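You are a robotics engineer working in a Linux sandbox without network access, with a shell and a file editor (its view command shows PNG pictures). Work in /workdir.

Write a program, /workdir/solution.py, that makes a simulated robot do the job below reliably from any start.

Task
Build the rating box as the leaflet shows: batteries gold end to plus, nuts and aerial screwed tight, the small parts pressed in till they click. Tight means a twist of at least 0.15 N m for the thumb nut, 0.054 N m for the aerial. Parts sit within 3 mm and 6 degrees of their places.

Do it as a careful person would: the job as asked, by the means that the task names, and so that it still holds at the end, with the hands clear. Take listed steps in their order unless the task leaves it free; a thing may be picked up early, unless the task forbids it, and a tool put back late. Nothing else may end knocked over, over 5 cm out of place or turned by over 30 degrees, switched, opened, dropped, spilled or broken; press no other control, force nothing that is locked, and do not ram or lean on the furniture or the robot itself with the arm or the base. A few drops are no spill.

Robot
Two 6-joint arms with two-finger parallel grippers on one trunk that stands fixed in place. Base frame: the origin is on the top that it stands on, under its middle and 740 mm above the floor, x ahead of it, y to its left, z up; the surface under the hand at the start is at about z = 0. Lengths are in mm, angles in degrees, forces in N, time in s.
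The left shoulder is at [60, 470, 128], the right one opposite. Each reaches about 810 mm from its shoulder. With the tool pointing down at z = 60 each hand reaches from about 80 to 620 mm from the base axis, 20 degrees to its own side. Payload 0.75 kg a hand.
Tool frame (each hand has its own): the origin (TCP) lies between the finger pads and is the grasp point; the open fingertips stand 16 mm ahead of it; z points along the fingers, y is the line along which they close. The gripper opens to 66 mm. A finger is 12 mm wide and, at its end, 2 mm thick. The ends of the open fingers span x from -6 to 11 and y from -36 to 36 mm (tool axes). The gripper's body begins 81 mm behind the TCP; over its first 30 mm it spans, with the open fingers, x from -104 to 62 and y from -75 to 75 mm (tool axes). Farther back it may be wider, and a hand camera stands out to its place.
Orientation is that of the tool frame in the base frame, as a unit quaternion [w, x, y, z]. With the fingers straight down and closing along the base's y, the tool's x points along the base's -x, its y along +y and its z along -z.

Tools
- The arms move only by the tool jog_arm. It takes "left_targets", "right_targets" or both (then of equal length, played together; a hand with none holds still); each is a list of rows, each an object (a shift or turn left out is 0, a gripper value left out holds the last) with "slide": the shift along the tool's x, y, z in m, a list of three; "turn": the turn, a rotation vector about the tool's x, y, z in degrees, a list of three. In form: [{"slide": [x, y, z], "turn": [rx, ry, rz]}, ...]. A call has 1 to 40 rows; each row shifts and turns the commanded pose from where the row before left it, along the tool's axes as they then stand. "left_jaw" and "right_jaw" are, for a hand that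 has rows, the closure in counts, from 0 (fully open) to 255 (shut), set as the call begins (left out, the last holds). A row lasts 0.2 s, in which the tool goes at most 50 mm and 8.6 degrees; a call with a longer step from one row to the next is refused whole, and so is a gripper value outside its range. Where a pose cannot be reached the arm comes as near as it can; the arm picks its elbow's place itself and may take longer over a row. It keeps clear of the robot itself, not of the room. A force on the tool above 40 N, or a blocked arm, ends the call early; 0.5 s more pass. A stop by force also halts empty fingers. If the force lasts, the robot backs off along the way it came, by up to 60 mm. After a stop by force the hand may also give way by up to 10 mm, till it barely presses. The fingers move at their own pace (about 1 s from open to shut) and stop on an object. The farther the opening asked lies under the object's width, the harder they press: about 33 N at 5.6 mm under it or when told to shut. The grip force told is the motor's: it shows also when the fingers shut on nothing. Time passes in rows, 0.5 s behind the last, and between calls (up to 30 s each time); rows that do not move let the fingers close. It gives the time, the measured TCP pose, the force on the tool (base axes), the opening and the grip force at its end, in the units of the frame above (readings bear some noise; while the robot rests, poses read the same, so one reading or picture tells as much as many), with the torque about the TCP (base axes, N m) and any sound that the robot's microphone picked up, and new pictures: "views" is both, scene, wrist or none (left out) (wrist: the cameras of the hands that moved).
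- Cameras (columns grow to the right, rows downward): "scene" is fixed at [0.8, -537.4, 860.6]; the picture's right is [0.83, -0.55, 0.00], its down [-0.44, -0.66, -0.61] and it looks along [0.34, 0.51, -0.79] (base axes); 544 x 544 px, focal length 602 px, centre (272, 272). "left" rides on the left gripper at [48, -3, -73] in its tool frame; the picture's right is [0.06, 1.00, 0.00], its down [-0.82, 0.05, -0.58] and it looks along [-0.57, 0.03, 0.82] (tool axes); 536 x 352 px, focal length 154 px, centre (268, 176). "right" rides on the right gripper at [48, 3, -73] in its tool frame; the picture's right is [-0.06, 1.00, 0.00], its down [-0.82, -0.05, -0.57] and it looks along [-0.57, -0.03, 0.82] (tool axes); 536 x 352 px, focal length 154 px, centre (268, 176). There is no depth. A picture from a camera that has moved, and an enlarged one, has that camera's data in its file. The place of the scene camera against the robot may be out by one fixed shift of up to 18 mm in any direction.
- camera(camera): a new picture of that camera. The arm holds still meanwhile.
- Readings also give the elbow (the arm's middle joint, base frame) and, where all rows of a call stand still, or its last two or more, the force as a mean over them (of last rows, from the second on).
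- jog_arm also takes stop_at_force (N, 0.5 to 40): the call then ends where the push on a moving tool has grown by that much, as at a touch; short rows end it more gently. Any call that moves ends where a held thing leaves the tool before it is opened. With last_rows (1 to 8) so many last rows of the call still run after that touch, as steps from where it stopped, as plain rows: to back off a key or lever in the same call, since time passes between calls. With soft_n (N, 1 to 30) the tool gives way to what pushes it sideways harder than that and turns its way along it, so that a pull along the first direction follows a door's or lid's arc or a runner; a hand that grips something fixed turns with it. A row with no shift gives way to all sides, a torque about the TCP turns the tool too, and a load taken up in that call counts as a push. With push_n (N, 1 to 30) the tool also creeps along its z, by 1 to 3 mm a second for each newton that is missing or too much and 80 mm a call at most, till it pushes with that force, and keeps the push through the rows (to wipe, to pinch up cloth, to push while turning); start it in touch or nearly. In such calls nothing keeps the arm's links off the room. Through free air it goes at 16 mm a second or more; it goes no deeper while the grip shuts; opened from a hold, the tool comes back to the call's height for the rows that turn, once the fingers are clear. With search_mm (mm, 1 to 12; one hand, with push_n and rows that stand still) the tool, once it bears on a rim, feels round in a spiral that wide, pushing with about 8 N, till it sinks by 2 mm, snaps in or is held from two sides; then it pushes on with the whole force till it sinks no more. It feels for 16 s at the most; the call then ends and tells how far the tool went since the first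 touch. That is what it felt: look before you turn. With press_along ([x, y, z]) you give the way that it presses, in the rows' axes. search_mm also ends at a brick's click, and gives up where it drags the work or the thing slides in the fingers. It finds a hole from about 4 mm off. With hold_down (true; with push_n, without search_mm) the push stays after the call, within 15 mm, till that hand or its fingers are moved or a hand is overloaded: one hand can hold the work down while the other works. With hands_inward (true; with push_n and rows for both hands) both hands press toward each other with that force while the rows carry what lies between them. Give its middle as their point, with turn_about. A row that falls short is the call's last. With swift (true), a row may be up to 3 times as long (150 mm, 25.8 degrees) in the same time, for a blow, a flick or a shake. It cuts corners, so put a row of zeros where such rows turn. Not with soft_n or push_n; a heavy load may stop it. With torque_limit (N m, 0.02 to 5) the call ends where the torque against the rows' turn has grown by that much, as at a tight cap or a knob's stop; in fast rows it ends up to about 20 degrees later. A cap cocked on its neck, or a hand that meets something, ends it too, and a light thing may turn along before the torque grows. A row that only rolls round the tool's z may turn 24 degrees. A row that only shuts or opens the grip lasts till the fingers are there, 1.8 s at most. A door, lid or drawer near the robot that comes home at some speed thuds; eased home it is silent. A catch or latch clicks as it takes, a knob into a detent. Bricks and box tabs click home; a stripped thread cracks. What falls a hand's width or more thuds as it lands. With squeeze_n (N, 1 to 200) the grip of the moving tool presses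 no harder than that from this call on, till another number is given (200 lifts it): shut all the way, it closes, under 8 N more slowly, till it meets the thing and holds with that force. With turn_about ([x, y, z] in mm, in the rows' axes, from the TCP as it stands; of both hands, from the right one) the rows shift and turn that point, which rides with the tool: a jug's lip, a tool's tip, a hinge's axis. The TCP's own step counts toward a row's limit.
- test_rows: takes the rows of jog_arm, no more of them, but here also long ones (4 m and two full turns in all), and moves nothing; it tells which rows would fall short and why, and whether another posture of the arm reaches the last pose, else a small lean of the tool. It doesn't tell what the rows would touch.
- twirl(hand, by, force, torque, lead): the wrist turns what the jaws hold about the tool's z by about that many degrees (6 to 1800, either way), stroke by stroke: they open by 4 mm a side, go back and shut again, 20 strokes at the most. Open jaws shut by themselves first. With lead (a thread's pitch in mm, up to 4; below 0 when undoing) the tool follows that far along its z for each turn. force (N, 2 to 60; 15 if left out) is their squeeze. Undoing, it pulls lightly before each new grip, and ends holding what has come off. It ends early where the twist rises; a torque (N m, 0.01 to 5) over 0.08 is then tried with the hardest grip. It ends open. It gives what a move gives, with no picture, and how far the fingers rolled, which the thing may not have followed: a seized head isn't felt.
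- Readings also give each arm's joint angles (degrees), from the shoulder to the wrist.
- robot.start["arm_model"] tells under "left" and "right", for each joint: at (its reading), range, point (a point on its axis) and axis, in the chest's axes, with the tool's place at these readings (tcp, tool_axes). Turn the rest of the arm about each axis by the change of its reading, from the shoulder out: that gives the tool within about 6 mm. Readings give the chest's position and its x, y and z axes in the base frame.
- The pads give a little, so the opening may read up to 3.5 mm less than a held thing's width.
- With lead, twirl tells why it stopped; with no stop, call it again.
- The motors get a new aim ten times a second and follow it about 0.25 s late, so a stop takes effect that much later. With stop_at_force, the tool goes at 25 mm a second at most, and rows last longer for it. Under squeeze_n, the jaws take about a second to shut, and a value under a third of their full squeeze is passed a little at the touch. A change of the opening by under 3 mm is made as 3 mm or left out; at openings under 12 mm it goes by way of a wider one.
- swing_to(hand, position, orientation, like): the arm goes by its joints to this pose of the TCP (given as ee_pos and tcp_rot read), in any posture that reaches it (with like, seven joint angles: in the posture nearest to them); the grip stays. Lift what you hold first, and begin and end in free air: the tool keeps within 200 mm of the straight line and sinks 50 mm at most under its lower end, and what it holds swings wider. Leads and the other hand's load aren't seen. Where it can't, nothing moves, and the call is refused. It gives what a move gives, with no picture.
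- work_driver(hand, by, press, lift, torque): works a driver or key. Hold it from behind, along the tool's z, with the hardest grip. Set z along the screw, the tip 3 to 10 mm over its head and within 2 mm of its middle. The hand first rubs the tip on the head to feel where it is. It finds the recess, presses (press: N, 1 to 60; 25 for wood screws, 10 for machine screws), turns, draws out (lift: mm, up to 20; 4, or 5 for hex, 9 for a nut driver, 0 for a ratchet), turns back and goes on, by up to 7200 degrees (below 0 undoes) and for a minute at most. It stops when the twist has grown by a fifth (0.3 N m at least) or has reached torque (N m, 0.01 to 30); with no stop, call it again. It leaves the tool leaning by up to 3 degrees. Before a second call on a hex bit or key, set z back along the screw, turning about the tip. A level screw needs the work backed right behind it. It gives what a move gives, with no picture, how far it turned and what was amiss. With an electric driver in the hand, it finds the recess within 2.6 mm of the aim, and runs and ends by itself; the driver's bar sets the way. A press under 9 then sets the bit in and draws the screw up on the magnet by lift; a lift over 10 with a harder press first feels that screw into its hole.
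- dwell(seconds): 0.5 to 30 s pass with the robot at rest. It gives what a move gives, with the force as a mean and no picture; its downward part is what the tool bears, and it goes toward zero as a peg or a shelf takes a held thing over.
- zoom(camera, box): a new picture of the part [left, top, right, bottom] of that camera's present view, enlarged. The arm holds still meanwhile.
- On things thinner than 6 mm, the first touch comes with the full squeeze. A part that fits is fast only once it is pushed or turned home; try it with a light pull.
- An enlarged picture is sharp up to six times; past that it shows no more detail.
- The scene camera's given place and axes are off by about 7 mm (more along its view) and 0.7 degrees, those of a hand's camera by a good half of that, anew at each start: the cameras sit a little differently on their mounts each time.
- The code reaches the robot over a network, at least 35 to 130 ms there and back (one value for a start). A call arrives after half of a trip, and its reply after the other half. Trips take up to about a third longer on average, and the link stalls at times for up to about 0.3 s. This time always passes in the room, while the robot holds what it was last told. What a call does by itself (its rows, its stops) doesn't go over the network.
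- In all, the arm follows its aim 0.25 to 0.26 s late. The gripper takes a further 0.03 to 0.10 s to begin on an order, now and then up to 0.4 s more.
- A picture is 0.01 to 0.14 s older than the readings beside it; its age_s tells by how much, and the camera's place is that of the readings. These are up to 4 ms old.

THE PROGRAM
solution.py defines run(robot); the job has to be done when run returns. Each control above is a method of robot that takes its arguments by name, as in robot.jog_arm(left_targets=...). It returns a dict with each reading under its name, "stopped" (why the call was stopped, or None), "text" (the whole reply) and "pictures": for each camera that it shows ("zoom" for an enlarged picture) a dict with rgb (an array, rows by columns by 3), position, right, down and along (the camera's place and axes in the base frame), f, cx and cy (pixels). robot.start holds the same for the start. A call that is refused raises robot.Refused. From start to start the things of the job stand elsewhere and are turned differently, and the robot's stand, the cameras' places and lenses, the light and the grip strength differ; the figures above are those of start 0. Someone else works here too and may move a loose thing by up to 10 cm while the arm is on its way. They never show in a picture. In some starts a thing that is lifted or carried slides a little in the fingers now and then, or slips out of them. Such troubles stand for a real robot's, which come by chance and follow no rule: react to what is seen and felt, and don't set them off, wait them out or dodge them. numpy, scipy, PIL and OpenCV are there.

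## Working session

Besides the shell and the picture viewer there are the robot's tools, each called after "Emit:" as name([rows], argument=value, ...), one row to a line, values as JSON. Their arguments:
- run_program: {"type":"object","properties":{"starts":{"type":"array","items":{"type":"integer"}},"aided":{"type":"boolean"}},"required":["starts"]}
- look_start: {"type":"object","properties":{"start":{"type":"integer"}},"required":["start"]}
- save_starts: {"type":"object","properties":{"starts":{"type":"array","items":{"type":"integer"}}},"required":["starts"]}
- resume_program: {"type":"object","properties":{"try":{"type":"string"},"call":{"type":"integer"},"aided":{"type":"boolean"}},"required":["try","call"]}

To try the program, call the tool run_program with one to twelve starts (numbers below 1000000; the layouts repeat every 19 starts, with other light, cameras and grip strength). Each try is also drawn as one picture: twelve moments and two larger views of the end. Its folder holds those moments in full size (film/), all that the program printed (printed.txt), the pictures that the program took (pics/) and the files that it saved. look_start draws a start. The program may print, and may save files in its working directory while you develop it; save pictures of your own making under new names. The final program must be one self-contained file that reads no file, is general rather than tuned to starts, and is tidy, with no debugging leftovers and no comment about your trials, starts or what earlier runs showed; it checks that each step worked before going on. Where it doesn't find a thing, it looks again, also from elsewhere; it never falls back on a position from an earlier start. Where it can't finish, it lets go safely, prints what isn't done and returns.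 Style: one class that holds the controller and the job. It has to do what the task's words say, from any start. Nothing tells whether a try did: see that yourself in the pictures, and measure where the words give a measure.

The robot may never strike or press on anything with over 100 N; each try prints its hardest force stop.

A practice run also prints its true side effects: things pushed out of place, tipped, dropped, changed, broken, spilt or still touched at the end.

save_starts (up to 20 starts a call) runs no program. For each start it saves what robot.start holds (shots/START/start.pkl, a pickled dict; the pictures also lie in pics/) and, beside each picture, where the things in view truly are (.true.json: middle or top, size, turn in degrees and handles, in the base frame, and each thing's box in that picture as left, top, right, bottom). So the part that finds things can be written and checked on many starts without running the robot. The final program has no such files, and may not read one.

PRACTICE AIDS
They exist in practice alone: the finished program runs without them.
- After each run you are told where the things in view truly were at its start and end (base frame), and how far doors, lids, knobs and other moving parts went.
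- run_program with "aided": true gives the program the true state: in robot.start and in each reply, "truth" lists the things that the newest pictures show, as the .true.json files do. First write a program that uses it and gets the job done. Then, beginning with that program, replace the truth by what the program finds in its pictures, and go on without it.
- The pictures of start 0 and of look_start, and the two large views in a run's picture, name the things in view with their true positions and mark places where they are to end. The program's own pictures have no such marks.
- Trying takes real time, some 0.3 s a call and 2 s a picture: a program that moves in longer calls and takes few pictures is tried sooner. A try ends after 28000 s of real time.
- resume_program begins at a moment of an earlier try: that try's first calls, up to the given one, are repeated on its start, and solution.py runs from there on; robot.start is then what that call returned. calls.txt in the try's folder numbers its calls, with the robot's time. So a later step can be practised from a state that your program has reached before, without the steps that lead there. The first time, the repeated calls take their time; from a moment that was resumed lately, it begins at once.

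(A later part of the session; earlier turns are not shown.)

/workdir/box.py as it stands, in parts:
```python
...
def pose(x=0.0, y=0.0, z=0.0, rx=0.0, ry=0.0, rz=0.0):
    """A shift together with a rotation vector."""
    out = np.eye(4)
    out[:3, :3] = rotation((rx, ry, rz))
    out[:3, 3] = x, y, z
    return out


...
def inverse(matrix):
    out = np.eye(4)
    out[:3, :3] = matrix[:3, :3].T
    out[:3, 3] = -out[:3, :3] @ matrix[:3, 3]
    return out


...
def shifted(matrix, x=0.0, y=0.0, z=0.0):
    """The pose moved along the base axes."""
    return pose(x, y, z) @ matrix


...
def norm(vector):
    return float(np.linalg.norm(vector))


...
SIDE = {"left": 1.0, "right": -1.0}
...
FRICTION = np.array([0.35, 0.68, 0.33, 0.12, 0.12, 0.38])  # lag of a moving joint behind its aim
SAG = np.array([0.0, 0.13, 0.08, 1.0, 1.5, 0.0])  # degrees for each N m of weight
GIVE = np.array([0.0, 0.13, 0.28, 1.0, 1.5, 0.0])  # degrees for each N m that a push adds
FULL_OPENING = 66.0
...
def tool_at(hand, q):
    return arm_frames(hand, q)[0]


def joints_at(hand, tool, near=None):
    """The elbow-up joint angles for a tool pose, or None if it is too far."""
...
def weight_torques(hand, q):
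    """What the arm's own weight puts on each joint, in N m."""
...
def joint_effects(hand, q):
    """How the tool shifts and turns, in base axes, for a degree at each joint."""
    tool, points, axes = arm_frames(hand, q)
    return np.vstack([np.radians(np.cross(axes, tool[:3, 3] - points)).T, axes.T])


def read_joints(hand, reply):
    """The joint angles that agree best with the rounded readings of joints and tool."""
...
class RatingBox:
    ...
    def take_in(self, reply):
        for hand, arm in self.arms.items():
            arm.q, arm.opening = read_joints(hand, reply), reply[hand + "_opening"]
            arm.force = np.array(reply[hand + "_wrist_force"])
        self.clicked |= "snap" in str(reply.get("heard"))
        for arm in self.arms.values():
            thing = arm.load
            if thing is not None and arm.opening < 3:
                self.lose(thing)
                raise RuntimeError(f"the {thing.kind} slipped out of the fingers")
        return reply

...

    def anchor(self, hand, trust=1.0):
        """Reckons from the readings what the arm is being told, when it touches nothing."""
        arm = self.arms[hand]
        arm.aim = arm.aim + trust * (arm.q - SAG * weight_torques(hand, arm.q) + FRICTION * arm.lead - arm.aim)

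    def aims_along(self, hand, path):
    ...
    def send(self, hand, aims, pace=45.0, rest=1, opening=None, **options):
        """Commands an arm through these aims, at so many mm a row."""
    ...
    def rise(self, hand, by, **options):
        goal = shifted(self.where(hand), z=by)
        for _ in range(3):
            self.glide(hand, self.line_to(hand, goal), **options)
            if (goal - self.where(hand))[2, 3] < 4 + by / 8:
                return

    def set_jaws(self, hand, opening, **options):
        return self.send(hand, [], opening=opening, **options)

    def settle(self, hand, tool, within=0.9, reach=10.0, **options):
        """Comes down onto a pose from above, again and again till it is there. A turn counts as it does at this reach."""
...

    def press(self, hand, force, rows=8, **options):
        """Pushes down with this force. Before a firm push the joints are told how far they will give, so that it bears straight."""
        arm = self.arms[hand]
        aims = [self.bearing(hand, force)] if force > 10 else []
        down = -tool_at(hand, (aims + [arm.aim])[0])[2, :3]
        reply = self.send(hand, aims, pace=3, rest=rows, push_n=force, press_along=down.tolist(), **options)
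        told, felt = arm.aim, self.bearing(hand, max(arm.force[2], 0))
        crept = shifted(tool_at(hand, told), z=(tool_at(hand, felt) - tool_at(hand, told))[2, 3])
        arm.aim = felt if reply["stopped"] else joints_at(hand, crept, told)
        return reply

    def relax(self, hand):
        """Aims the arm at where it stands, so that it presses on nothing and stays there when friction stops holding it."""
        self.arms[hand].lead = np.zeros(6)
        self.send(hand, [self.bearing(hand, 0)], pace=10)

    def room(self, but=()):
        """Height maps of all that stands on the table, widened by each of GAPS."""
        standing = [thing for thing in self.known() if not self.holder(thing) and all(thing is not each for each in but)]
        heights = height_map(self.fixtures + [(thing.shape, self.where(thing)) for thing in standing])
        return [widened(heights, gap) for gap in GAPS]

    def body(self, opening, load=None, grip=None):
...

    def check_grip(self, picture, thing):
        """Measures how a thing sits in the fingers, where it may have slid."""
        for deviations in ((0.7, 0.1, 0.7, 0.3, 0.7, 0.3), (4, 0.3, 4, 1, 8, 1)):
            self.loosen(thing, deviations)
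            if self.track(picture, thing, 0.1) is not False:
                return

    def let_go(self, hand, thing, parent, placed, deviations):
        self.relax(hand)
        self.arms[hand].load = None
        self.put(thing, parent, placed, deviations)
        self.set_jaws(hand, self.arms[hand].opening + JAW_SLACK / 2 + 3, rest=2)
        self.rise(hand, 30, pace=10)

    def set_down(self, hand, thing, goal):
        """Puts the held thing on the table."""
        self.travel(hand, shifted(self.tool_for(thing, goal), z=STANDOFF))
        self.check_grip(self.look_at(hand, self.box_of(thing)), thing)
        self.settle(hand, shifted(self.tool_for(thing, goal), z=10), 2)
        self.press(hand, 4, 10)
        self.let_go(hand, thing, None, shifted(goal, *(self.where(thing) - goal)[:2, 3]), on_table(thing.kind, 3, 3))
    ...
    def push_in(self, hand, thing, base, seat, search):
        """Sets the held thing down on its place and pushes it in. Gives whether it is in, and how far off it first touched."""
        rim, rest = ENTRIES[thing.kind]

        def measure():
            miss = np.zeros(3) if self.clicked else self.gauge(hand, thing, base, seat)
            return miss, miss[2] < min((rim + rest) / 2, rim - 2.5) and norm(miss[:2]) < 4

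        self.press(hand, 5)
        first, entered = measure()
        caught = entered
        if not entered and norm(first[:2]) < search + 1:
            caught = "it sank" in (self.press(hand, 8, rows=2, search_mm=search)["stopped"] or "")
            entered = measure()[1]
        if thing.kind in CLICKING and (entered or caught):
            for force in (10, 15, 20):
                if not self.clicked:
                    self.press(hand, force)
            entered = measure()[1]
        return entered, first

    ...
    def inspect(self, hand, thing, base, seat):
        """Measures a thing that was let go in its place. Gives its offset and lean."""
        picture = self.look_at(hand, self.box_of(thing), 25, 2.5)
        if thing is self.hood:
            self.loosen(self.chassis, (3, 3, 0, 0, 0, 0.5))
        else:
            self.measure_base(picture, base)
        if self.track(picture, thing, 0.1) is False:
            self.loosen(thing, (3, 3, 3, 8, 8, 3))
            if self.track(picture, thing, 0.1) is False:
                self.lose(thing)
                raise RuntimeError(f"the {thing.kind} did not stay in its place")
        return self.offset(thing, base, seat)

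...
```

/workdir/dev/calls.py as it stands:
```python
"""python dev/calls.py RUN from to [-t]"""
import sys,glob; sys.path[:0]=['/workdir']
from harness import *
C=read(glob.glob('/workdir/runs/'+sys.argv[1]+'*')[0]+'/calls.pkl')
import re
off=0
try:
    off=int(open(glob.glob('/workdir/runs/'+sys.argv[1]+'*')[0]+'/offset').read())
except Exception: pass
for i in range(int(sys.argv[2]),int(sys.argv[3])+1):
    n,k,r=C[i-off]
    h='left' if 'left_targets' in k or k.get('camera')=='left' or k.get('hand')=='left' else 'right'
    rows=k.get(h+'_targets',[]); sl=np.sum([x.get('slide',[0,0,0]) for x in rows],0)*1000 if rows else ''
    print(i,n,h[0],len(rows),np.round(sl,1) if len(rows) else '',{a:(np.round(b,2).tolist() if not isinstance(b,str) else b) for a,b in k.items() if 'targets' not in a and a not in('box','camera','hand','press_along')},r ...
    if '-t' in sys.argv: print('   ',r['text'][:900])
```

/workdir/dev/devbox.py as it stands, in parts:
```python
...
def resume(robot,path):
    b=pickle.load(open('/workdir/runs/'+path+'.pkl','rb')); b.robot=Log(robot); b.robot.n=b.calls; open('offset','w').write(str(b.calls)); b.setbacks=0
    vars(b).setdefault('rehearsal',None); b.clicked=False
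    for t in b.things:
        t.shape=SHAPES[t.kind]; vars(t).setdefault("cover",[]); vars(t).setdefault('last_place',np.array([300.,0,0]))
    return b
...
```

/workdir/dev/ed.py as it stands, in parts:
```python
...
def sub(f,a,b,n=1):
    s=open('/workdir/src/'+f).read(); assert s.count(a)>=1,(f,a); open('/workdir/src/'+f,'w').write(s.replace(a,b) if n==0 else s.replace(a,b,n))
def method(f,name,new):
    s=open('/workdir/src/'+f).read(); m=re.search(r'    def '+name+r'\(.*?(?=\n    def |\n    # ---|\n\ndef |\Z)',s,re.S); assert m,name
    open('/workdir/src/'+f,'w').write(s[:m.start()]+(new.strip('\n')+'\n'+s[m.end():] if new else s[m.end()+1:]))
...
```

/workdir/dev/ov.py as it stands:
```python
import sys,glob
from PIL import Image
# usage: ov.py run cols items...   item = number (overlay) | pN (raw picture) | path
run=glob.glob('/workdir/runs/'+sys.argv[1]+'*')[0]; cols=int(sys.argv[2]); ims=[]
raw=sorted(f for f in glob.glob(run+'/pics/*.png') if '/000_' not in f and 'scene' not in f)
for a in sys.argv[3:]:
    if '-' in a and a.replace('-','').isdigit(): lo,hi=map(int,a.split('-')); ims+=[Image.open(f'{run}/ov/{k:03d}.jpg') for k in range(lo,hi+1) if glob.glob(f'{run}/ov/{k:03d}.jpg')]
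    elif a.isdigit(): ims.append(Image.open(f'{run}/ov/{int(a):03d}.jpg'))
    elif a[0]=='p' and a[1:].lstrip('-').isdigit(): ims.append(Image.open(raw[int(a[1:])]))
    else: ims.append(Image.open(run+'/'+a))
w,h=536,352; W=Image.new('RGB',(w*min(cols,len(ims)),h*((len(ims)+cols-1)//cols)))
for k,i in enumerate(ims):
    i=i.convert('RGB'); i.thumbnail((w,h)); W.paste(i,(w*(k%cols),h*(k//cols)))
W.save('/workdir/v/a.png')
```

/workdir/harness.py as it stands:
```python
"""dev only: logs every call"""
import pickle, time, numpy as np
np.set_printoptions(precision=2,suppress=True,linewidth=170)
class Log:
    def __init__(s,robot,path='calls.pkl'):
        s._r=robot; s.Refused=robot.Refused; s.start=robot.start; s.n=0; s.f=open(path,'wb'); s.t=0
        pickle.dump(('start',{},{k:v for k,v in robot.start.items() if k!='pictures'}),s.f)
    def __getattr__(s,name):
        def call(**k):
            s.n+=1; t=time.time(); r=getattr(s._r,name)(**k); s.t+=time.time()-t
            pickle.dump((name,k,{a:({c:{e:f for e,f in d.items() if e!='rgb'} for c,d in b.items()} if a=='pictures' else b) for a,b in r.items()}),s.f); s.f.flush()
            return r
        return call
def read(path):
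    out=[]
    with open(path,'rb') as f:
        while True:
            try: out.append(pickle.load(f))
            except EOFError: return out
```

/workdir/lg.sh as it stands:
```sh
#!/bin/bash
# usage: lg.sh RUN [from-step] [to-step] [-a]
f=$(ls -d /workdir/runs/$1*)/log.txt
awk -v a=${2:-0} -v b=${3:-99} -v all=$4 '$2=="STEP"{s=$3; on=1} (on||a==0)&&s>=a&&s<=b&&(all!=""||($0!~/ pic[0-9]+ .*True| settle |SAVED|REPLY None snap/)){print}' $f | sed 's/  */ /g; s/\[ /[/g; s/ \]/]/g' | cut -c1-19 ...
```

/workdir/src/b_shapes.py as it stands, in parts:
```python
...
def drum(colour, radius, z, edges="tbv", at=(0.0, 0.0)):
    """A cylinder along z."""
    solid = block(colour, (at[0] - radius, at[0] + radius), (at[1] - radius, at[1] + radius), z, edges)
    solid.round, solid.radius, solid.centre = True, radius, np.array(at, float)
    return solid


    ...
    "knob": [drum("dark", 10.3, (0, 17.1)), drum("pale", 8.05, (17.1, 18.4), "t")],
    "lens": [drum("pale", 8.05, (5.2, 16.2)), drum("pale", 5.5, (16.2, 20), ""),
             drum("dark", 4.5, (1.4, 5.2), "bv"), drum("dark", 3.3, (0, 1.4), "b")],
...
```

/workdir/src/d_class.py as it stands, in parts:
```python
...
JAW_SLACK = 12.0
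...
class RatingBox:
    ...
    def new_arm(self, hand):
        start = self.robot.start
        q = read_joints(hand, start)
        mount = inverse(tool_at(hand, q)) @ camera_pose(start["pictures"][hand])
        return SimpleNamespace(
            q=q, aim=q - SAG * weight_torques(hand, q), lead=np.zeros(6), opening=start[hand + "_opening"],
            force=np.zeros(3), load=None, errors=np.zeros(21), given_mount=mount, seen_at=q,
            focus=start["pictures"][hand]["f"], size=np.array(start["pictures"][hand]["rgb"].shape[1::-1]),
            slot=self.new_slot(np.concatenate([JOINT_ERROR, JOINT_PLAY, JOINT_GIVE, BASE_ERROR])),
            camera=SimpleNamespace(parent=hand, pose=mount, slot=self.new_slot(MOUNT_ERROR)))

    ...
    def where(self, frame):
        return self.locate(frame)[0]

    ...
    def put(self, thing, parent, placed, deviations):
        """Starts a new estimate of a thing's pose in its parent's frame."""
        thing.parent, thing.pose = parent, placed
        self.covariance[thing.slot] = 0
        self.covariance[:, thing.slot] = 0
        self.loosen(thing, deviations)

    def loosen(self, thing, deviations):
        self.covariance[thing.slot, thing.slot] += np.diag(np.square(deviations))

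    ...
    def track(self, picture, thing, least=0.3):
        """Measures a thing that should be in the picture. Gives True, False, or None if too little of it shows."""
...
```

```bash
cd /workdir && cat > dev/wr.py <<'E'
import sys,glob; sys.path[:0]=['/workdir']
from harness import *
from box import *
R=[]
for f in glob.glob('runs/04[12]*/calls.pkl'):
    C=read(f)
    if C[0][2].get('time_s',1)>1: continue
    cmd={h:tool_at(h,read_joints(h,C[0][2])) for h in SIDE}; ok={h:True for h in SIDE}
    for i,(n,k,r) in enumerate(C):
        if n!='jog_arm': continue
        h='left' if 'left_targets' in k else 'right'
        if 'push_n' in k or r['stopped']: ok[h]=False
        if not ok[h]: continue
        for x in k[h+'_targets']: cmd[h]=cmd[h]@pose(*(1000*np.array(x.get('slide',[0,0,0]))),*x.get('turn',[0,0,0]))
        q=read_joints(h,r); a=joints_at(h,cmd[h],q); E=joint_effects(h,q)
        tau=np.degrees(E[:3]).T@r[h+'_wrist_force']/1000+E[3:].T@r[h+'_wrist_torque']
        R.append((a-q,tau,weight_torques(h,q),np.array(r[h+'_wrist_force']),f,h,i))
print(len(R))
D,T,G,F=(np.array([r[j] for r in R]) for j in range(4))
print('force sd',F.std(0),'tau sd',T.std(0))
for j in range(6):
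    X=np.column_stack([T[:,j],G[:,j],np.ones(len(R))]); c=np.linalg.lstsq(X,D[:,j],rcond=None)[0]
    X2=X[:,1:]; c2=np.linalg.lstsq(X2,D[:,j],rcond=None)[0]
    print(j,c.round(3),'res',(D[:,j]-X@c).std().round(3),'without tau',(D[:,j]-X2@c2).std().round(3))
E
python dev/wr.py; python - <<'E'
import sys,glob; sys.path[:0]=['/workdir']
from harness import *
from box import *
C=read('runs/046_start0/calls.pkl')
for i in (563,564,566,568,569,570,572,573,574):
    n,k,r=C[i-516]; h='right'; q=read_joints(h,r); E=joint_effects(h,q)
    tau=np.degrees(E[:3]).T@r[h+'_wrist_force']/1000+E[3:].T@r[h+'_wrist_torque']
    print(i,q,tau,k.get('press_along'))
print(C[566-516][2]['text'][:900])
E
```

```text
370
force sd [1.07 1.27 1.28] tau sd [0.2  0.43 0.59 0.11 0.32 0.03]
0 [0.13 0.   0.11] res 0.365 without tau 0.366
1 [-0.18 -0.08  0.65] res 0.496 without tau 0.502
2 [-0.58 -0.34  1.12] res 0.487 without tau 0.593
3 [-0.94 -0.67 -0.03] res 0.56 without tau 0.569
4 [-0.23 -0.89  0.16] res 0.317 without tau 0.326
5 [-2.86 -7.99  0.18] res 0.448 without tau 0.457
563 [ 56.28  45.92  48.21 -13.89 100.21 -42.08] [ 0.36 -0.47 -0.28  0.08 -0.01 -0.01] None
564 [ 56.24  46.    49.38 -13.8   99.   -41.54] [ 0.1  -2.07 -0.93 -0.17  0.29  0.01] [-0.3324631893510123, 0.025728118499553455, 0.9427652367610009]
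566 [ 56.01  45.63  50.   -13.39  98.57 -42.59] [ 2.8  -4.78 -1.23  0.79  1.73  0.01] [-0.3324631893510123, 0.025728118499553334, 0.9427652367610007]
568 [ 56.    45.68  49.9  -13.39  98.6  -42.59] [ 3.15 -5.05 -1.06  0.93  2.08  0.03] [-0.33246318935101205, 0.025728118499553542, 0.9427652367610009]
569 [ 55.79  45.83  49.6  -12.89  98.89 -43.18] [ 2.9  -7.94 -2.96  0.45  1.89  0.06] [-0.3303694210865957, -0.0030356867506929654, 0.9438468256114755]
570 [ 55.61  46.12  49.3  -12.19  98.87 -44.02] [ 2.74 -9.89 -3.19  0.37  2.85  0.08] [-0.32768040095717343, -0.020639220661511404, 0.9445631675007401]
572 [ 53.99  46.45  48.31 -12.28  99.82 -45.25] [0.44 0.4  0.73 0.21 0.54 0.04] None
573 [ 53.24  46.51  48.27 -12.49  99.45 -45.37] [-0.28  0.19  0.77 -0.02  0.69 -0.02] None
574 [ 51.01  46.89  41.17 -13.24 105.88 -48.43] [-0.27  0.84  1.05  0.03  0.63  0.03] None
time_s: 1702.4
left_ee_pos: [221.6, 429.5, 252.5]
left_tcp_rot: [-0.011, -0.004, 1.0, 0.006]
left_wrist_force: [0.6, -0.2, -0.3]
left_mean force: [0.13, -0.13, 0.02]
left_wrist_torque: [0.01, -0.03, 0.0]
left_opening: 65.9
left_grip_force: 0.0
left_joint angles: [14.4, -35.3, 0.0, 116.7, -0.3, 100.1, 14.7]
left_elbow: [-61.0, 501.1, 407.1]
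right_ee_pos: [380.9, -75.9, 77.5]
right_tcp_rot: [0.108, 0.745, -0.645, 0.13]
right_wrist_force: [-8.2, -1.2, 10.2]
right_mean force: [-2.58, 2.99, 8.8]
right_wrist_torque: [-0.06, 0.1, -0.05]
right_opening: 14.1
right_grip_force: 33.1
right_joint angles: [56.0, 45.6, 0.0, 50.0, -13.4, 98.6, -42.6]
right_elbow: [202.8, -258.0, 295.1]
right joints allow a turn about the tool's z of: [210.0, -130.0]
the right tool went since the first touch: [0.3, -1.4, -0.2]
chest position: [0.0, 0.0, 128.1]
chest axes: [[1.0, 0.0, 0.0001], [0.0, 1.0, 0.0], [-0.0001, 0
```

```bash
cd /workdir && cat > dev/wr2.py <<'E'
import sys,glob; sys.path[:0]=['/workdir']
from harness import *
from box import *
R=[]
def state(h,r):
    q=read_joints(h,r); E=joint_effects(h,q)
    return q,np.degrees(E[:3]).T@r[h+'_wrist_force']/1000+E[3:].T@r[h+'_wrist_torque']
for f in glob.glob('runs/0[34][0-9]*/calls.pkl'):
    try: C=read(f)
    except Exception: continue
    pushed=None
    for i,(n,k,r) in enumerate(C):
        if n=='twirl' or n=='swing_to': pushed=None
        if n!='jog_arm' or ('left_targets' in k)==('right_targets' in k): continue
        h='left' if 'left_targets' in k else 'right'
        if 'push_n' in k: pushed=(h,r,'search_mm' in k); M=np.eye(4); continue
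        if not pushed or pushed[0]!=h: continue
        if r['stopped']: pushed=None; continue
        for x in k[h+'_targets']: M=M@pose(*(1000*np.array(x.get('slide',[0,0,0]))),*x.get('turn',[0,0,0]))
        if r[h+'_ee_pos'][2]-pushed[1][h+'_ee_pos'][2]>8 and norm(r[h+'_wrist_force'])<4:
            q0,t0=state(h,pushed[1]); q1,t1=state(h,r)
            lead=np.clip((q1-q0)/.25,-1,1)
            a1=q1-SAG*weight_torques(h,q1)+FRICTION*lead
            a0=joints_at(h,tool_at(h,a1)@inverse(M),q0)
            if a0 is not None: R.append((a0-q0+SAG*weight_torques(h,q0),t0,pushed[2],bool(pushed[1]['stopped']),f,i,lead))
            pushed=None
D,T=(np.array([r[j] for r in R]) for j in range(2)); print(len(R))
for j in range(6):
    w=np.ones(len(R))
    X=np.column_stack([T[:,j],np.ones(len(R))])
    for _ in range(8):
        c=np.linalg.lstsq(X*w[:,None],D[:,j]*w,rcond=None)[0]; e=D[:,j]-X@c; w=1/np.sqrt(1+(e/.5)**2)
    print(j,c.round(3),'res',np.median(abs(e)).round(2),e.std().round(2),'raw',D[:,j].std().round(2),'tau sd',T[:,j].std().round(2))
import cv2
im=np.full((600,1200,3),255,np.uint8)
for j in range(6):
    ox,oy=200+400*(j%3),150+300*(j//3); sx=180/abs(T[:,j]).max()
    cv2.line(im,(ox-190,oy),(ox+190,oy),(200,200,200)); cv2.line(im,(ox,oy-140),(ox,oy+140),(200,200,200)); cv2.putText(im,f'J{j+1} tau max {abs(T[:,j]).max():.2f}, +-5deg',(ox-190,oy-130),0,.45,(0,0,0))
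    for r in R: cv2.circle(im,(int(ox+r[1][j]*sx),int(oy-r[0][j]*28)),2,(0,0,255) if r[3] else (0,160,0) if r[2] else (255,0,0),-1)
cv2.imwrite('v/a.png',im)
E
python dev/wr2.py
```

```text
77
0 [-0.63  0.05] res 0.21 0.33 raw 0.45 tau sd 0.47
1 [-0.18  0.41] res 0.2 0.58 raw 0.83 tau sd 3.71
2 [-0.28  0.06] res 0.28 0.52 raw 0.89 tau sd 2.36
3 [-0.69 -0.01] res 0.13 0.26 raw 0.34 tau sd 0.31
4 [-0.41 -0.18] res 0.25 0.39 raw 0.53 tau sd 0.78
5 [-0.81 -0.1 ] res 0.26 0.43 raw 0.43 tau sd 0.04
```

View /workdir/v/a.png

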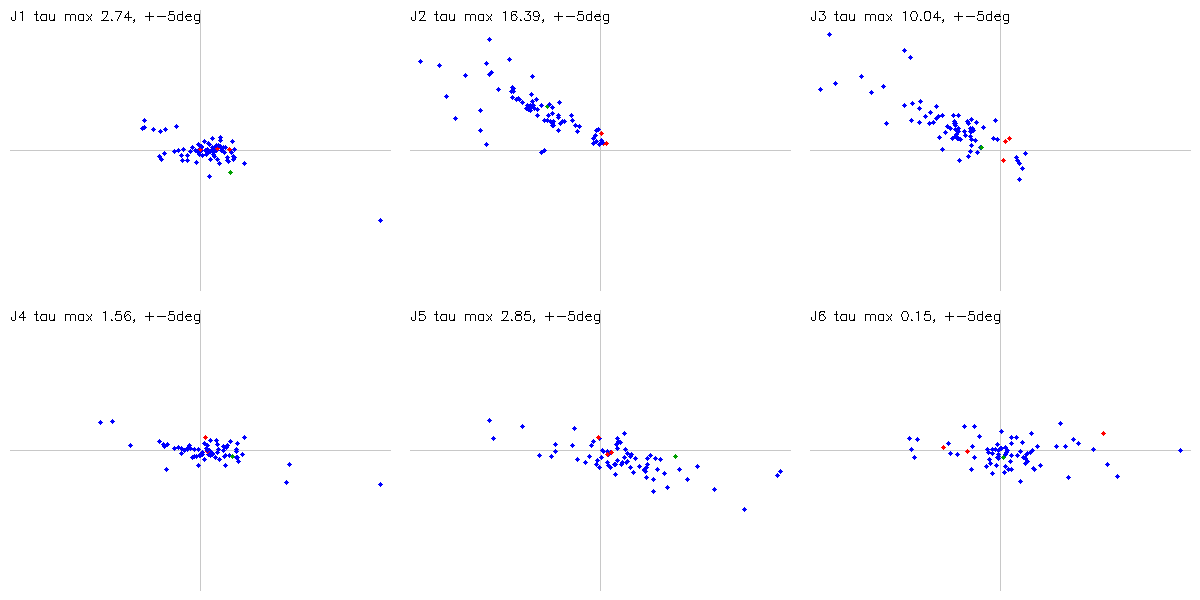

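```bash
cd /workdir && python - <<'E'
import sys; sys.path[:0]=['dev']
from ed import *
sub('a_head.py','GIVE = np.array([0.0, 0.13, 0.28, 1.0, 1.5, 0.0])','GIVE = np.array([0.75, 0.17, 0.28, 0.75, 0.6, 1.0])')
sub('b_shapes.py','drum("pale", 8.05, (5.2, 16.2)), drum("pale", 5.5, (16.2, 20), "")','drum("pale", 8.05, (5.2, 15.8)), drum("pale", 5.5, (15.8, 20), "")')
sub('d_class.py','force=np.zeros(3), load','force=np.zeros(3), torque=np.zeros(3), load')
sub('e_motion.py','''            arm.force = np.array(reply[hand + "_wrist_force"])
''','''            arm.force, arm.torque = np.array(reply[hand + "_wrist_force"]), np.array(reply[hand + "_wrist_torque"])
''')
method('e_motion.py','bearing','''
    def bearing(self, hand, force=(0, 0, 0), torque=(0, 0, 0)):
        """What the joints have to be told for the tool to bear this load where it stands."""
        arm = self.arms[hand]
        effects = joint_effects(hand, arm.q)
        loads = np.degrees(effects[:3]).T @ force / 1000 + effects[3:].T @ torque
        return arm.q - SAG * weight_torques(hand, arm.q) + FRICTION * arm.lead - GIVE * loads
''')
method('e_motion.py','anchor','''
    def anchor(self, hand, trust=1.0):
        """Reckons from the readings what the arm is being told, when it touches nothing."""
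        self.arms[hand].aim = self.arms[hand].aim + trust * (self.bearing(hand) - self.arms[hand].aim)
''')
method('e_motion.py','press','''
    def press(self, hand, force, rows=8, **options):
        """Pushes down with this force. Before a firm push the joints are told how far they will give, so that it bears straight."""
        arm = self.arms[hand]
        aims = [self.bearing(hand, (0, 0, force))] if force >= 10 else []
        down = -tool_at(hand, (aims + [arm.aim])[0])[2, :3]
        reply = self.send(hand, aims, pace=3, rest=rows, push_n=force, press_along=down.tolist(), **options)
        if reply["stopped"] or "search_mm" in options:
            arm.aim = self.bearing(hand, arm.force, arm.torque)
        else:
            told, felt = (tool_at(hand, q) for q in (arm.aim, self.bearing(hand, (0, 0, max(arm.force[2], 0)))))
            arm.aim = joints_at(hand, shifted(told, z=(felt - told)[2, 3]), arm.aim)
        return reply
''')
method('e_motion.py','relax','''
    def relax(self, hand):
        """Aims the arm at where it stands, so that it presses on nothing and stays there when friction stops holding it."""
        arm = self.arms[hand]
        arm.lead = np.zeros(6)
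        for _ in range(3):
            self.send(hand, [self.bearing(hand)], pace=10, rest=2)
            if norm(arm.force) < 4:
                return
            arm.aim = self.bearing(hand, arm.force, arm.torque)
''')
sub('d_class.py','''        self.covariance[thing.slot] = 0
        self.covariance[:, thing.slot] = 0
        self.loosen(thing, deviations)
''','''        self.pin(thing.slot)
        self.loosen(thing, deviations)

    def pin(self, slot):
        self.covariance[slot] = 0
        self.covariance[:, slot] = 0
''')
method('h_handle.py','check_grip','''
    def check_grip(self, picture, thing):
        """Measures how a thing sits in the fingers, where it may have slid."""
        for deviations in ((0.7, 0.1, 0.7, 0.3, 0.7, 0.3), (4, 0.3, 4, 1, 8, 1)):
            self.loosen(thing, deviations)
            if thing.kind == "lens" and thing.pose[2, 2] < 0:  # the outline of its dome does not tell how it leans
                self.pin(slice(thing.slot.start + 3, thing.slot.stop))
            if self.track(picture, thing, 0.1) is not False:
                return
''')
method('h_handle.py','let_go','''
    def let_go(self, hand, thing, parent, placed, deviations):
        """Opens the fingers and comes to rest above the thing."""
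        above = shifted(self.where(hand), z=30)
        self.relax(hand)
        self.arms[hand].load = None
        self.put(thing, parent, placed, deviations)
        self.set_jaws(hand, self.arms[hand].opening + JAW_SLACK / 2 + 3, rest=2)
        self.anchor(hand)
        self.rise(hand, 30, pace=10)
        if norm((self.where(hand) - above)[:2, 3]) > 6:
            self.settle(hand, above, 3)
''')
sub('h_handle.py','''        if self.track(picture, thing, 0.1) is False:
            self.loosen(thing, (3, 3, 3, 8, 8, 3))
            if self.track(picture, thing, 0.1) is False:
''','''        if not self.track(picture, thing, 0.1):
            self.loosen(thing, (3, 3, 3, 8, 8, 3))
            if not self.track(picture, thing, 0.1):
''')
s=open('dev/devbox.py').read()
s=s.replace("b.clicked=False\n","b.clicked=False\n    for a in b.arms.values(): vars(a).setdefault('torque',np.zeros(3))\n")
open('dev/devbox.py','w').write(s)
E
./build.sh; grep -n "bearing" box.py
```

```text
1118:        self.arms[hand].aim = self.arms[hand].aim + trust * (self.bearing(hand) - self.arms[hand].aim)
1187:    def bearing(self, hand, force=(0, 0, 0), torque=(0, 0, 0)):
1197:        aims = [self.bearing(hand, (0, 0, force))] if force >= 10 else []
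1201:            arm.aim = self.bearing(hand, arm.force, arm.torque)
1203:            told, felt = (tool_at(hand, q) for q in (arm.aim, self.bearing(hand, (0, 0, max(arm.force[2], 0)))))
1212:            self.send(hand, [self.bearing(hand)], pace=10, rest=2)
1215:            arm.aim = self.bearing(hand, arm.force, arm.torque)
```

Emit:
resume_program(try="042_start0", call=516, aided=true)

```text
start 0: the program ran to its end; ended at 2356 s after 239 calls; force stops 0; side effects: none; picture: runs/047_start0/film.png
truly, at the start (base frame, mm): rating box chassis middle [363.0, 20.0, 33.0], turned -83.0 degrees; circuit board middle [309.0, 278.0, 22.0], turned -78.0 degrees; rating box hood middle [491.0, 26.0, 28.0], turned -88.0 degrees; battery middle [385.0, 309.0, 15.0], turned -77.0 degrees; battery middle [434.0, 320.0, 15.0], turned -77.0 degrees; radio module middle [129.0, 310.0, 8.0], turned -27.0 degrees; buzzer middle [198.0, 73.0, 8.0], turned -68.0 degrees; thumb nut middle [132.0, 98.0, 9.0], turned 162.0 degrees; thumb nut middle [186.0, 240.0, 9.0], turned -13.0 degrees; red push button middle [260.0, -108.0, 12.0], turned -95.0 degrees; orange push button middle [515.0, -377.0, 12.0], turned 170.0 degrees; yellow push button middle [415.0, -296.0, 12.0], turned 139.0 degrees; green push button middle [222.0, -285.0, 12.0], turned 146.0 degrees; blue push button middle [436.0, -383.0, 12.0], turned 160.0 degrees; volume knob middle [228.0, -176.0, 9.0], turned -62.0 degrees; lamp lens middle [249.0, 43.0, 10.0], turned -14.0 degrees
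truly, at the end (base frame, mm): rating box chassis middle [362.0, 7.0, 33.0], turned -83.0 degrees; rating box hood middle [362.0, 7.0, 37.0], turned -83.0 degrees; thumb nut middle [380.0, -144.0, 62.0], turned -138.0 degrees; thumb nut middle [344.0, 158.0, 62.0], turned -13.0 degrees; red push button middle [357.0, 81.0, 54.0], turned -94.0 degrees; orange push button middle [361.0, 46.0, 54.0], turned -155.0 degrees; yellow push button middle [365.0, 12.0, 54.0], turned -173.0 degrees; green push button middle [369.0, -23.0, 54.0], turned 94.0 degrees; blue push button middle [374.0, -58.0, 54.0], turned -138.0 degrees; volume knob middle [352.0, 120.0, 62.0], turned -114.0 degrees; lamp lens middle [377.0, -89.0, 59.0], turned 80.0 degrees; aerial middle [380.0, -114.0, 90.0], turned 45.0 degrees; aerial holder middle [129.0, -87.0, 6.0], turned -58.0 degrees; board rest middle [309.0, 278.0, 9.0], turned -78.0 degrees; module holder middle [255.0, 150.0, 6.0], turned -90.0 degrees; cell cradle middle [409.0, 314.0, 5.0], turned -77.0 degrees
aerial: the aerial does not get tight
aerial: the aerial is not where it was
```

```bash
cd /workdir && ./lg.sh 047_start0 14 15 -a | sed -n 24,200p | grep -v "hood True" | grep -v " settle" | cut -c1-200
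```

```text
546 RECEIVED right [2.6 0. 27.1]
550 PLAN lens right cost 0.9 final True from [266. -201. 234.] to [387. -82. 48.] pitch 1 0s
552 pic128 lens True score 0.45 share 0.88 moved [0.1 -0.5 -0.3 -0. 0. 0.]
555 pic129 lens True score 0.42 share 0.77 moved [0.1 -0.1 -0.1 -0. -0. -0.]
557 HOVER off [-0.3 -0.3 8.4] lean 0.2 pad [3.1 -0.1 15.] q [51. 33. 70. -1. 78. -46.] truetilt [1]
558 PUSH 5 off [0.3 -0.7 5.2] lean 0.1 F [-0.1 -0.6 1.1] open 14.1 
559 pic130 lens True score 0.40 share 0.74 moved [0. 0. -0. -0. 0. 0.]
559 GAUGE [-0.4 -0.7 5.9] pic 130
560 PUSH 8 search off [0.2 0.2 3.] lean 0.5 F [-3.1 -4.4 10.9] open 14.1 since the first touch: [0.4, 0.6, -0.1]
561 pic131 lens True score 0.33 share 0.78 moved [-0. 0.1 -0.2 -0. -0. -0.]
561 GAUGE [-0.8 0.4 3.7] pic 131
564 pic132 lens True score 0.43 share 0.83 moved [-0. -0.1 0.1 -0. 0. 0.]
567 HOVER off [-0. 0.5 9.1] lean 0.1 pad [3.3 -0. 14.9] q [51. 33. 69. -1. 79. -47.] truetilt [1]
568 PUSH 5 off [0.7 -0.2 6.1] lean 0.2 F [0.2 0.8 0.7] open 14.1 
569 pic133 lens True score 0.39 share 0.73 moved [0.1 -0.2 -0.8 -0. -0. 0.]
569 GAUGE [0.2 -0. 5.9] pic 133
570 PUSH 8 search off [0.1 0.1 4.6] lean 0.6 F [-3.3 -3.8 12.] open 14.1 since the first touch: [0.4, 0.7, -0.1]
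571 pic134 lens True score 0.36 share 0.71 moved [0.1 -0.2 -0.8 -0. -0. -0.]
571 GAUGE [-0.4 0.4 4.4] pic 134
574 pic135 lens True score 0.45 share 0.85 moved [0.1 -0.4 -0.6 -0. -0. -0.]
576 HOVER off [-0.4 0.5 8.8] lean 0.3 pad [3.7 -0. 15.5] q [51. 34. 68. -2. 80. -46.] truetilt [1]
577 PUSH 5 off [-0.2 0.5 7.4] lean 0.2 F [0.5 0.9 1.7] open 14.1 
578 pic136 lens True score 0.41 share 0.76 moved [0. 0.3 -0.4 -0. -0. 0.]
578 GAUGE [-1.3 0.5 7.7] pic 136
579 PUSH 8 search off [1. -0.2 4.1] lean 0.2 F [-1.9 -2.7 8.] open 14.1 since the first touch: [-0.5, -0.9, -3.3]
580 pic137 lens True score 0.36 share 0.67 moved [0. 0.2 -0.5 -0. -0. 0.]
580 GAUGE [-0. 0. 4.3] pic 137
583 pic138 lens True score 0.43 share 0.77 moved [0. 0.1 -0.4 -0. -0. 0.]
586 HOVER off [0.1 0.4 9.1] lean 0.2 pad [3.6 -0. 15.8] q [51. 33. 69. -1. 79. -46.] truetilt [2]
587 PUSH 5 off [1.1 -0.2 4.1] lean 0.1 F [-1. 0.1 2.] open 14.1 
588 pic139 lens True score 0.33 share 0.69 moved [-0. 0.3 -0.4 -0. -0. -0.]
588 GAUGE [0. -0. 4.2] pic 139
589 PUSH 8 search off [0.4 0.3 3.5] lean 0.3 F [-5.5 -7.3 10.3] open 14.1 since the first touch: [0.4, 0.5, -0.1]
590 pic140 lens True score 0.32 share 0.70 moved [0. 0.2 -0.4 -0. -0. 0.]
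590 GAUGE [-0.5 0.5 3.7] pic 140
593 pic141 lens True score 0.40 share 0.75 moved [0. 0.1 -0.3 -0. -0. -0.]
596 HOVER off [-0.1 0. 9.2] lean 0.1 pad [3.5 -0.1 16.1] q [51. 33. 69. -1. 79. -46.] truetilt [3]
597 PUSH 5 off [0.4 0.1 3.3] lean 0.1 F [-0.8 -1.5 7.8] open 14.1 
598 pic142 lens True score 0.37 share 0.74 moved [-0. 0.2 -0.3 -0. 0. 0.]
598 GAUGE [-0.5 0.3 3.6] pic 142
599 PUSH 8 search off [2.1 -0.6 3.2] lean 1.5 F [-1.6 5.3 6.] open 14.1 since the first touch: [-0.8, -2.4, -0.1]
600 pic143 lens True score 0.31 share 0.80 moved [-0.1 1. -0.3 0. 0. 0.]
600 GAUGE [0.3 -0.4 3.6] pic 143
603 SETDOWN lens [310. -220. 0.]
605 pic144 lens True score 0.86 share 0.75 moved [0.8 0.7 -0.5 0. -0. -0.]
607 PUSH 4 F [0.6 -0.3 7.2] open 14.1 
610 LETGO z 0.7 rose [-0.2 -0.3 34.7]
611 PLAN lens right cost 1.3 final True from [311. -217. 0.] to [387. -83. 48.] pitch 0 0s
613 pic145 lens True score 0.96 share 0.93 moved [-1.3 -1.2 -0.1 -0.2 0.1 0.2]
615 pic146 lens True score 0.91 share 0.95 moved [-0.4 -0.3 -0.1 -0.1 0.1 -0.]
620 CLASP lens open 14.4 pad [1.8 -0. 14.1]
623 pic147 lens False score 0.58 share 0.20 moved [-0. -0. -0. -0. 0. 0.]
623 pic147 lens False score 0.61 share 0.09 moved [-0. -0. -0. -0. 0. 0.]
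625 pic148 lens False score 0.64 share 0.09 moved [-0. -0. -0. 0. -0. -0.]
625 pic148 lens False score 0.65 share 0.14 moved [-0. -0. -0. 0. -0. -0.]
626 HOVER off [0.2 0.5 8.1] lean 0.1 pad [1.8 -0. 14.1] q [51. 33. 69. -2. 79. -31.] truetilt [2]
627 PUSH 5 off [0.8 0.3 2.7] lean 0.1 F [-1. 0.2 2.3] open 14.4 
628 pic149 lens False score 0.63 share 0.17 moved [0. -0. 0. -0. 0. 0.]
628 pic149 lens False score 0.00 share 0.00 moved [0. -0. 0. -0. 0. 0.]
628 GAUGE [0.8 0.3 2.7] pic 149
629 PUSH 8 search off [1.5 -0.2 -0.1] lean 0.1 F [-1.5 -1.7 9.6] open 14.4 since the first touch: [-0.2, -0.5, -2.9]
630 pic150 lens False score 0.00 share 0.00 moved [0. -0. 0. 0. 0. 0.]
630 pic150 lens False score 0.00 share 0.00 moved [0. -0. 0. 0. 0. 0.]
630 GAUGE [1.4 -0.1 -0.1] pic 150
631 PUSH 10 off [1.6 -0.3 -0.1] lean 0.1 F [-1.1 0. 10.3] open 14.4 
632 REPLY None snap 
632 PUSH 15 off [1.9 -0.7 -1.] lean 0.2 F [-1.8 0.3 14.9] open 14.4 click
636 LETGO z 47.1 rose [0.7 -2.2 24.3]
637 pic151 lens True score 0.88 share 0.88 moved [-0. -1. -1.1 -3.8 0.8 -0.2]
637 INSPECT off [0.4 -0.1 -1.5] lean 3.7 pic 151
638 TRUE chassis [362.0, 14.0] -83.0 | lens [98. 4. 58.] yaw -165 tilt 0
638 SAVED done14
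638 STEP 15 aerial
638 PLAN aerial right cost 1.0 final True from [149. -104. 4.] to [389. -106. 53.] pitch 0 0s
640 pic152 aerial True score 0.85 share 0.80 moved [1.9 0.3 -1.6 -0.6 0.1 -2.5]
642 pic153 aerial True score 0.86 share 0.76 moved [0.1 0.1 -0.3 -0.1 0. -1.1]
646 CLASP aerial open 13.4 pad [1.6 0. 12.3]
649 pic154 aerial True score 0.86 share 0.68 moved [0.5 0.4 -0.5 0.1 -0.1 -0.]
652 pic155 aerial True score 0.87 share 0.66 moved [0. 0.1 -0.4 -0.1 0.1 -0.]
653 HOVER off [0.2 0.6 13.1] lean 0.3 pad [0.8 -0.1 13.1] q [49. 28. 74. -2. 79. -3.] truetilt [1, 0]
654 PUSH 5 off [-0.7 1.2 0.3] lean 0.5 F [-0.7 0.6 9.8] open 13.4 
655 pic156 aerial True score 0.84 share 0.52 moved [-0.2 -0.2 -0.5 -0.4 0.2 0.]
655 GAUGE [-0.7 1.3 -0.4] pic 156
657 REPLY None None 360.0
660 pic157 aerial True score 0.83 share 0.75 moved [0.6 -0.2 -1.6 -0.4 0.2 0.1]
660 INSPECT off [0.1 0.1 2.6] lean 0.4 pic 157
666 REPLY it has come off its thread and is still held pop 510.0
671 pic158 aerial False score 0.63 share 0.40 moved [-0. -0. -0. -0. 0. -0.]
671 pic158 aerial True score 0.90 share 0.68 moved [1.4 6.4 20.5 -7.1 0.7 0.1]
671 INSPECT off [-3.7 1.7 21.8] lean 7.0 pic 158
675 REPLY the twist at the wrist rose to the torque asked for None 302.0
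678 pic159 aerial True score 0.70 share 0.47 moved [-0. -1.2 -0.4 0.2 -0.5 -0.]
678 INSPECT off [0.2 0. 20.2] lean 0.4 pic 159
683 REPLY the twist at the wrist rose to the torque asked for None 77.0
686 pic160 aerial True score 0.64 share 0.50 moved [0.9 0.2 -0.1 0. 0.8 0.2]
686 INSPECT off [0.1 0.3 19.9] lean 0.6 pic 160
691 REPLY the grip shut on nothing None 0.0
695 pic161 aerial True score 0.74 share 0.49 moved [-0.8 -1.3 -0.7 0.1 -0.3 -0.2]
695 INSPECT off [0.1 -0.2 19.2] lean 0.2 pic 161
699 REPLY the twist at the wrist rose to the torque asked for None 21.0
702 pic162 aerial True score 0.69 share 0.50 moved [0.3 -0.8 -1.3 0.1 0.3 0.1]
702 INSPECT off [0.2 0.1 17.8] lean 0.3 pic 162
707 REPLY the twist at the wrist rose to the torque asked for None 21.0
710 pic163 aerial True score 0.68 share 0.51 moved [0.5 -0.3 -1. 0.1 0.4 0.1]
710 INSPECT off [0.1 0.1 16.9] lean 0.3 pic 163
714 REPLY the twist at the wrist rose to the torque asked for None 43.0
717 pic164 aerial True score 0.74 share 0.50 moved [-0. -1. -1.8 0.5 0. -0.]
717 INSPECT off [0.3 -0. 15.] lean 0.4 pic 164
721 REPLY the twist at the wrist rose to the torque asked for None 21.0
724 pic165 aerial True score 0.74 share 0.51 moved [0.4 -0.7 -1.2 0.3 0.1 0.1]
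724 INSPECT off [0.2 0.1 13.8] lean 0.3 pic 165
729 REPLY the twist at the wrist rose to the torque asked for None 65.0
732 pic166 aerial True score 0.74 share 0.57 moved [0.6 -0.8 -1.6 0.1 0.6 0.1]
732 INSPECT off [0.2 0.2 12.] lean 0.5 pic 166
737 REPLY the twist at the wrist rose to the torque asked for None 21.0
740 pic167 aerial True score 0.74 share 0.58 moved [0.9 -0.7 -1.5 0. 0.4 0.2]
740 INSPECT off [0.2 0.3 10.5] lean 0.4 pic 167
```

```bash
cd /workdir && python - <<'E'
import sys; sys.path[:0]=['/workdir']
from harness import *
C=read('runs/047_start0/calls.pkl')
for i in range(555,700):
    n,k,r=C[i-516]
    for t in r.get('truth',[]):
        if t['name']==('lamp lens' if i<638 else 'aerial') and n=='zoom': print(i,t['centre'],t['tilt'],t['yaw'],t['foot_top_z'],end=' | ')
    if 'search_mm' in k and i<600: print('\n',i,[l for l in r['text'].split('\n') if not l.startswith(('left','right','chest','time'))])
    if n=='twirl': print('\n',i,k,r['right_ee_pos'],r['right_wrist_force'],r['right_opening'],[l for l in r['text'].split('\n') if not l.startswith(('left','right','chest'))])
E
python dev/calls.py 047_start0 653 672 | cut -c1-200;  python dev/ov.py 047_start0 3 131 147 149 154 156-159 166
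```

```text
555 [379.0, -83.0, 64.0] 1 127.0 [54.0, 74.0] | 559 [377.0, -83.0, 61.0] 1 127.0 [51.0, 71.0] | 
 560 ['the right tool went since the first touch: [0.4, 0.6, -0.1]']
561 [378.0, -82.0, 59.0] 1 127.0 [49.0, 69.0] | 564 [378.0, -82.0, 70.0] 1 127.0 [60.0, 80.0] | 569 [378.0, -83.0, 60.0] 1 127.0 [50.0, 70.0] | 
 570 ['the right tool went since the first touch: [0.4, 0.7, -0.1]']
571 [378.0, -82.0, 59.0] 1 126.0 [49.0, 69.0] | 574 [379.0, -81.0, 70.0] 1 127.0 [60.0, 79.0] | 578 [378.0, -82.0, 62.0] 1 127.0 [52.0, 72.0] | 
 579 ['the right tool went since the first touch: [-0.5, -0.9, -3.3]']
580 [378.0, -83.0, 59.0] 2 127.0 [49.0, 69.0] | 583 [378.0, -83.0, 66.0] 2 127.0 [56.0, 76.0] | 588 [378.0, -83.0, 59.0] 2 126.0 [49.0, 69.0] | 
 589 ['the right tool went since the first touch: [0.4, 0.5, -0.1]']
590 [378.0, -82.0, 59.0] 2 126.0 [48.0, 69.0] | 593 [378.0, -84.0, 67.0] 3 127.0 [57.0, 77.0] | 598 [378.0, -83.0, 59.0] 2 126.0 [49.0, 69.0] | 
 599 ['the right tool went since the first touch: [-0.8, -2.4, -0.1]']
600 [377.0, -84.0, 59.0] 5 128.0 [48.0, 70.0] | 605 [303.0, -218.0, 48.0] 3 73.0 [38.0, 59.0] | 613 [302.0, -218.0, 10.0] 0 74.0 [0.0, 20.0] | 615 [302.0, -218.0, 10.0] 0 74.0 [0.0, 20.0] | 623 [376.0, -81.0, 100.0] 1 112.0 [91.0, 110.0] | 625 [380.0, -80.0, 71.0] 2 111.0 [61.0, 81.0] | 628 [378.0, -82.0, 62.0] 1 111.0 [52.0, 72.0] | 630 [378.0, -83.0, 59.0] 1 112.0 [49.0, 69.0] | 637 [378.0, -83.0, 58.0] 0 112.0 [48.0, 67.0] | 640 [143.0, -105.0, 42.0] 0 -147.0 [4.0, 79.0] | 642 [143.0, -105.0, 42.0] 0 -147.0 [4.0, 79.0] | 649 [383.0, -110.0, 133.0] 0 -166.0 [95.0, 170.0] | 652 [380.0, -108.0, 106.0] 1 -165.0 [68.0, 144.0] | 655 [381.0, -107.0, 93.0] 0 -164.0 [56.0, 131.0] | 
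 657 {'hand': 'right', 'by': 360, 'torque': 0.09, 'lead': 1.0} [381.9, -109.7, 87.9] [0.4, 1.1, 0.9] 23.0 ['time_s: 1962.6', 'fingers rolled: 360.0', 'strokes: 4']
660 [379.0, -108.0, 93.0] 0 -163.0 [55.0, 130.0] | 
 666 {'hand': 'right', 'by': 720, 'torque': 0.09, 'lead': 1.0} [378.0, -112.4, 76.9] [0.0, -0.8, -0.2] 14.1 ['time_s: 2029.7', 'heard: pop', 'fingers rolled: 510.0', 'strokes: 7', 'stopped: it has come off its thread and is still held']
671 [378.0, -103.0, 117.0] 5 -22.0 [78.0, 155.0] | 
 675 {'hand': 'right', 'by': 720, 'torque': 0.09, 'lead': 1.0} [382.1, -113.5, 105.2] [0.7, 0.5, 0.2] 34.6 ['time_s: 2105.3', 'fingers rolled: 302.0', 'strokes: 6', 'stopped: the twist at the wrist rose to the torque asked for']
678 [379.0, -112.0, 91.0] 0 53.0 [53.0, 128.0] | 
 683 {'hand': 'right', 'by': 720, 'torque': 0.09, 'lead': 1.0} [382.1, -114.6, 110.2] [-0.2, -0.3, -1.0] 13.4 ['time_s: 2137.6', 'fingers rolled: 77.0', 'strokes: 2', 'stopped: the twist at the wrist rose to the torque asked for']
686 [379.0, -112.0, 91.0] 0 53.0 [53.0, 128.0] | 
 691 {'hand': 'right', 'by': 720, 'torque': 0.09, 'lead': 1.0} [382.9, -114.1, 108.8] [-0.1, -0.7, -0.6] 6.7 ['time_s: 2154.8', 'fingers rolled: 0.0', 'strokes: 0', 'stopped: the grip shut on nothing']
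695 [380.0, -111.0, 99.0] 2 53.0 [61.0, 137.0] | 
 699 {'hand': 'right', 'by': 720, 'torque': 0.09, 'lead': 1.0} [382.1, -116.6, 106.6] [0.3, 0.2, 0.2] 22.7 ['time_s: 2179.6', 'fingers rolled: 21.0', 'strokes: 2', 'stopped: the twist at the wrist rose to the torque asked for']
653 jog_arm r 16 [ 0.7  0.3 -0.3] {} 1929.9 [384.2, -108.9, 100.9] [0.0, 1.2, 0.5] 13.4  
654 jog_arm r 8 [0 0 0] {'push_n': 5} 1932.1 [384.6, -108.2, 88.1] [-0.7, 0.6, 9.8] 13.4  
655 zoom r 0  {} None None None None  
656 jog_arm r 4 [ -2.4  -0.5 -18.3] {} 1934.0 [382.6, -109.5, 91.1] [-1.2, 0.9, -0.4] 13.4  
657 twirl r 0  {'by': 360, 'torque': 0.09, 'lead': 1.0} 1962.6 [381.9, -109.7, 87.9] [0.4, 1.1, 0.9] 23.0  
658 jog_arm r 5 [ -1.5  -0.9 -21.4] {} 1964.2 [381.2, -112.5, 100.5] [0.1, -0.7, -1.6] 23.0  
659 jog_arm r 2 [-4.1  0.2  5.2] {} 1965.2 [383.3, -109.4, 106.6] [-2.4, -2.3, -0.5] 23.0  
660 zoom r 0  {} None None None None  
661 jog_arm r 14 [ 2.9  1.6 20.6] {'right_jaw': 162} 1969.1 [384.0, -106.7, 91.5] [0.4, 0.5, 1.2] 23.0  
662 jog_arm r 15 [ 3.3 -0.3  2.2] {'right_jaw': 162} 1972.7 [381.3, -109.2, 88.7] [0.6, -0.3, 1.0] 23.0  
663 jog_arm r 16 [-0.  -0.7 -0.5] {'right_jaw': 162} 1976.5 [381.5, -109.7, 88.9] [-0.1, 0.0, 0.7] 23.0  
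664 jog_arm r 16 [-0.3 -0.4 -0.3] {'right_jaw': 162} 1980.3 [382.8, -109.5, 89.2] [0.9, 0.5, 1.1] 23.0  
665 jog_arm r 3 [-1.5 -0.5 -7.4] {} 1981.5 [382.2, -110.0, 89.2] [0.8, -0.4, -0.1] 23.0  
666 twirl r 0  {'by': 720, 'torque': 0.09, 'lead': 1.0} 2029.7 [378.0, -112.4, 76.9] [0.0, -0.8, -0.2] 14.1 pop it has come off its thread and is still held
667 jog_arm r 5 [ -0.5  -1.3 -21.4] {} 2031.3 [372.4, -112.3, 81.4] [-1.3, 0.9, -12.1] 13.8  
668 jog_arm r 4 [ 1.7 -8.5 -9.4] {} 2032.7 [375.7, -111.7, 84.3] [-1.4, 1.8, -12.5] 13.8  
669 jog_arm r 3 [ 0.7 -2.7 -6.5] {} 2033.9 [377.3, -111.6, 85.1] [0.0, 4.4, -13.6] 13.8  
670 jog_arm r 5 [ -2.7  -4.2 -18.9] {} 2035.5 [380.0, -108.7, 102.3] [-0.8, 5.2, -14.0] 13.8  
671 zoom r 0  {} None None None None  
672 jog_arm r 15 [-6.7  5.3  7.1] {'right_jaw': 162} 2039.9 [393.2, -105.3, 132.3] [-0.2, 0.8, 1.8] 23.7  
```

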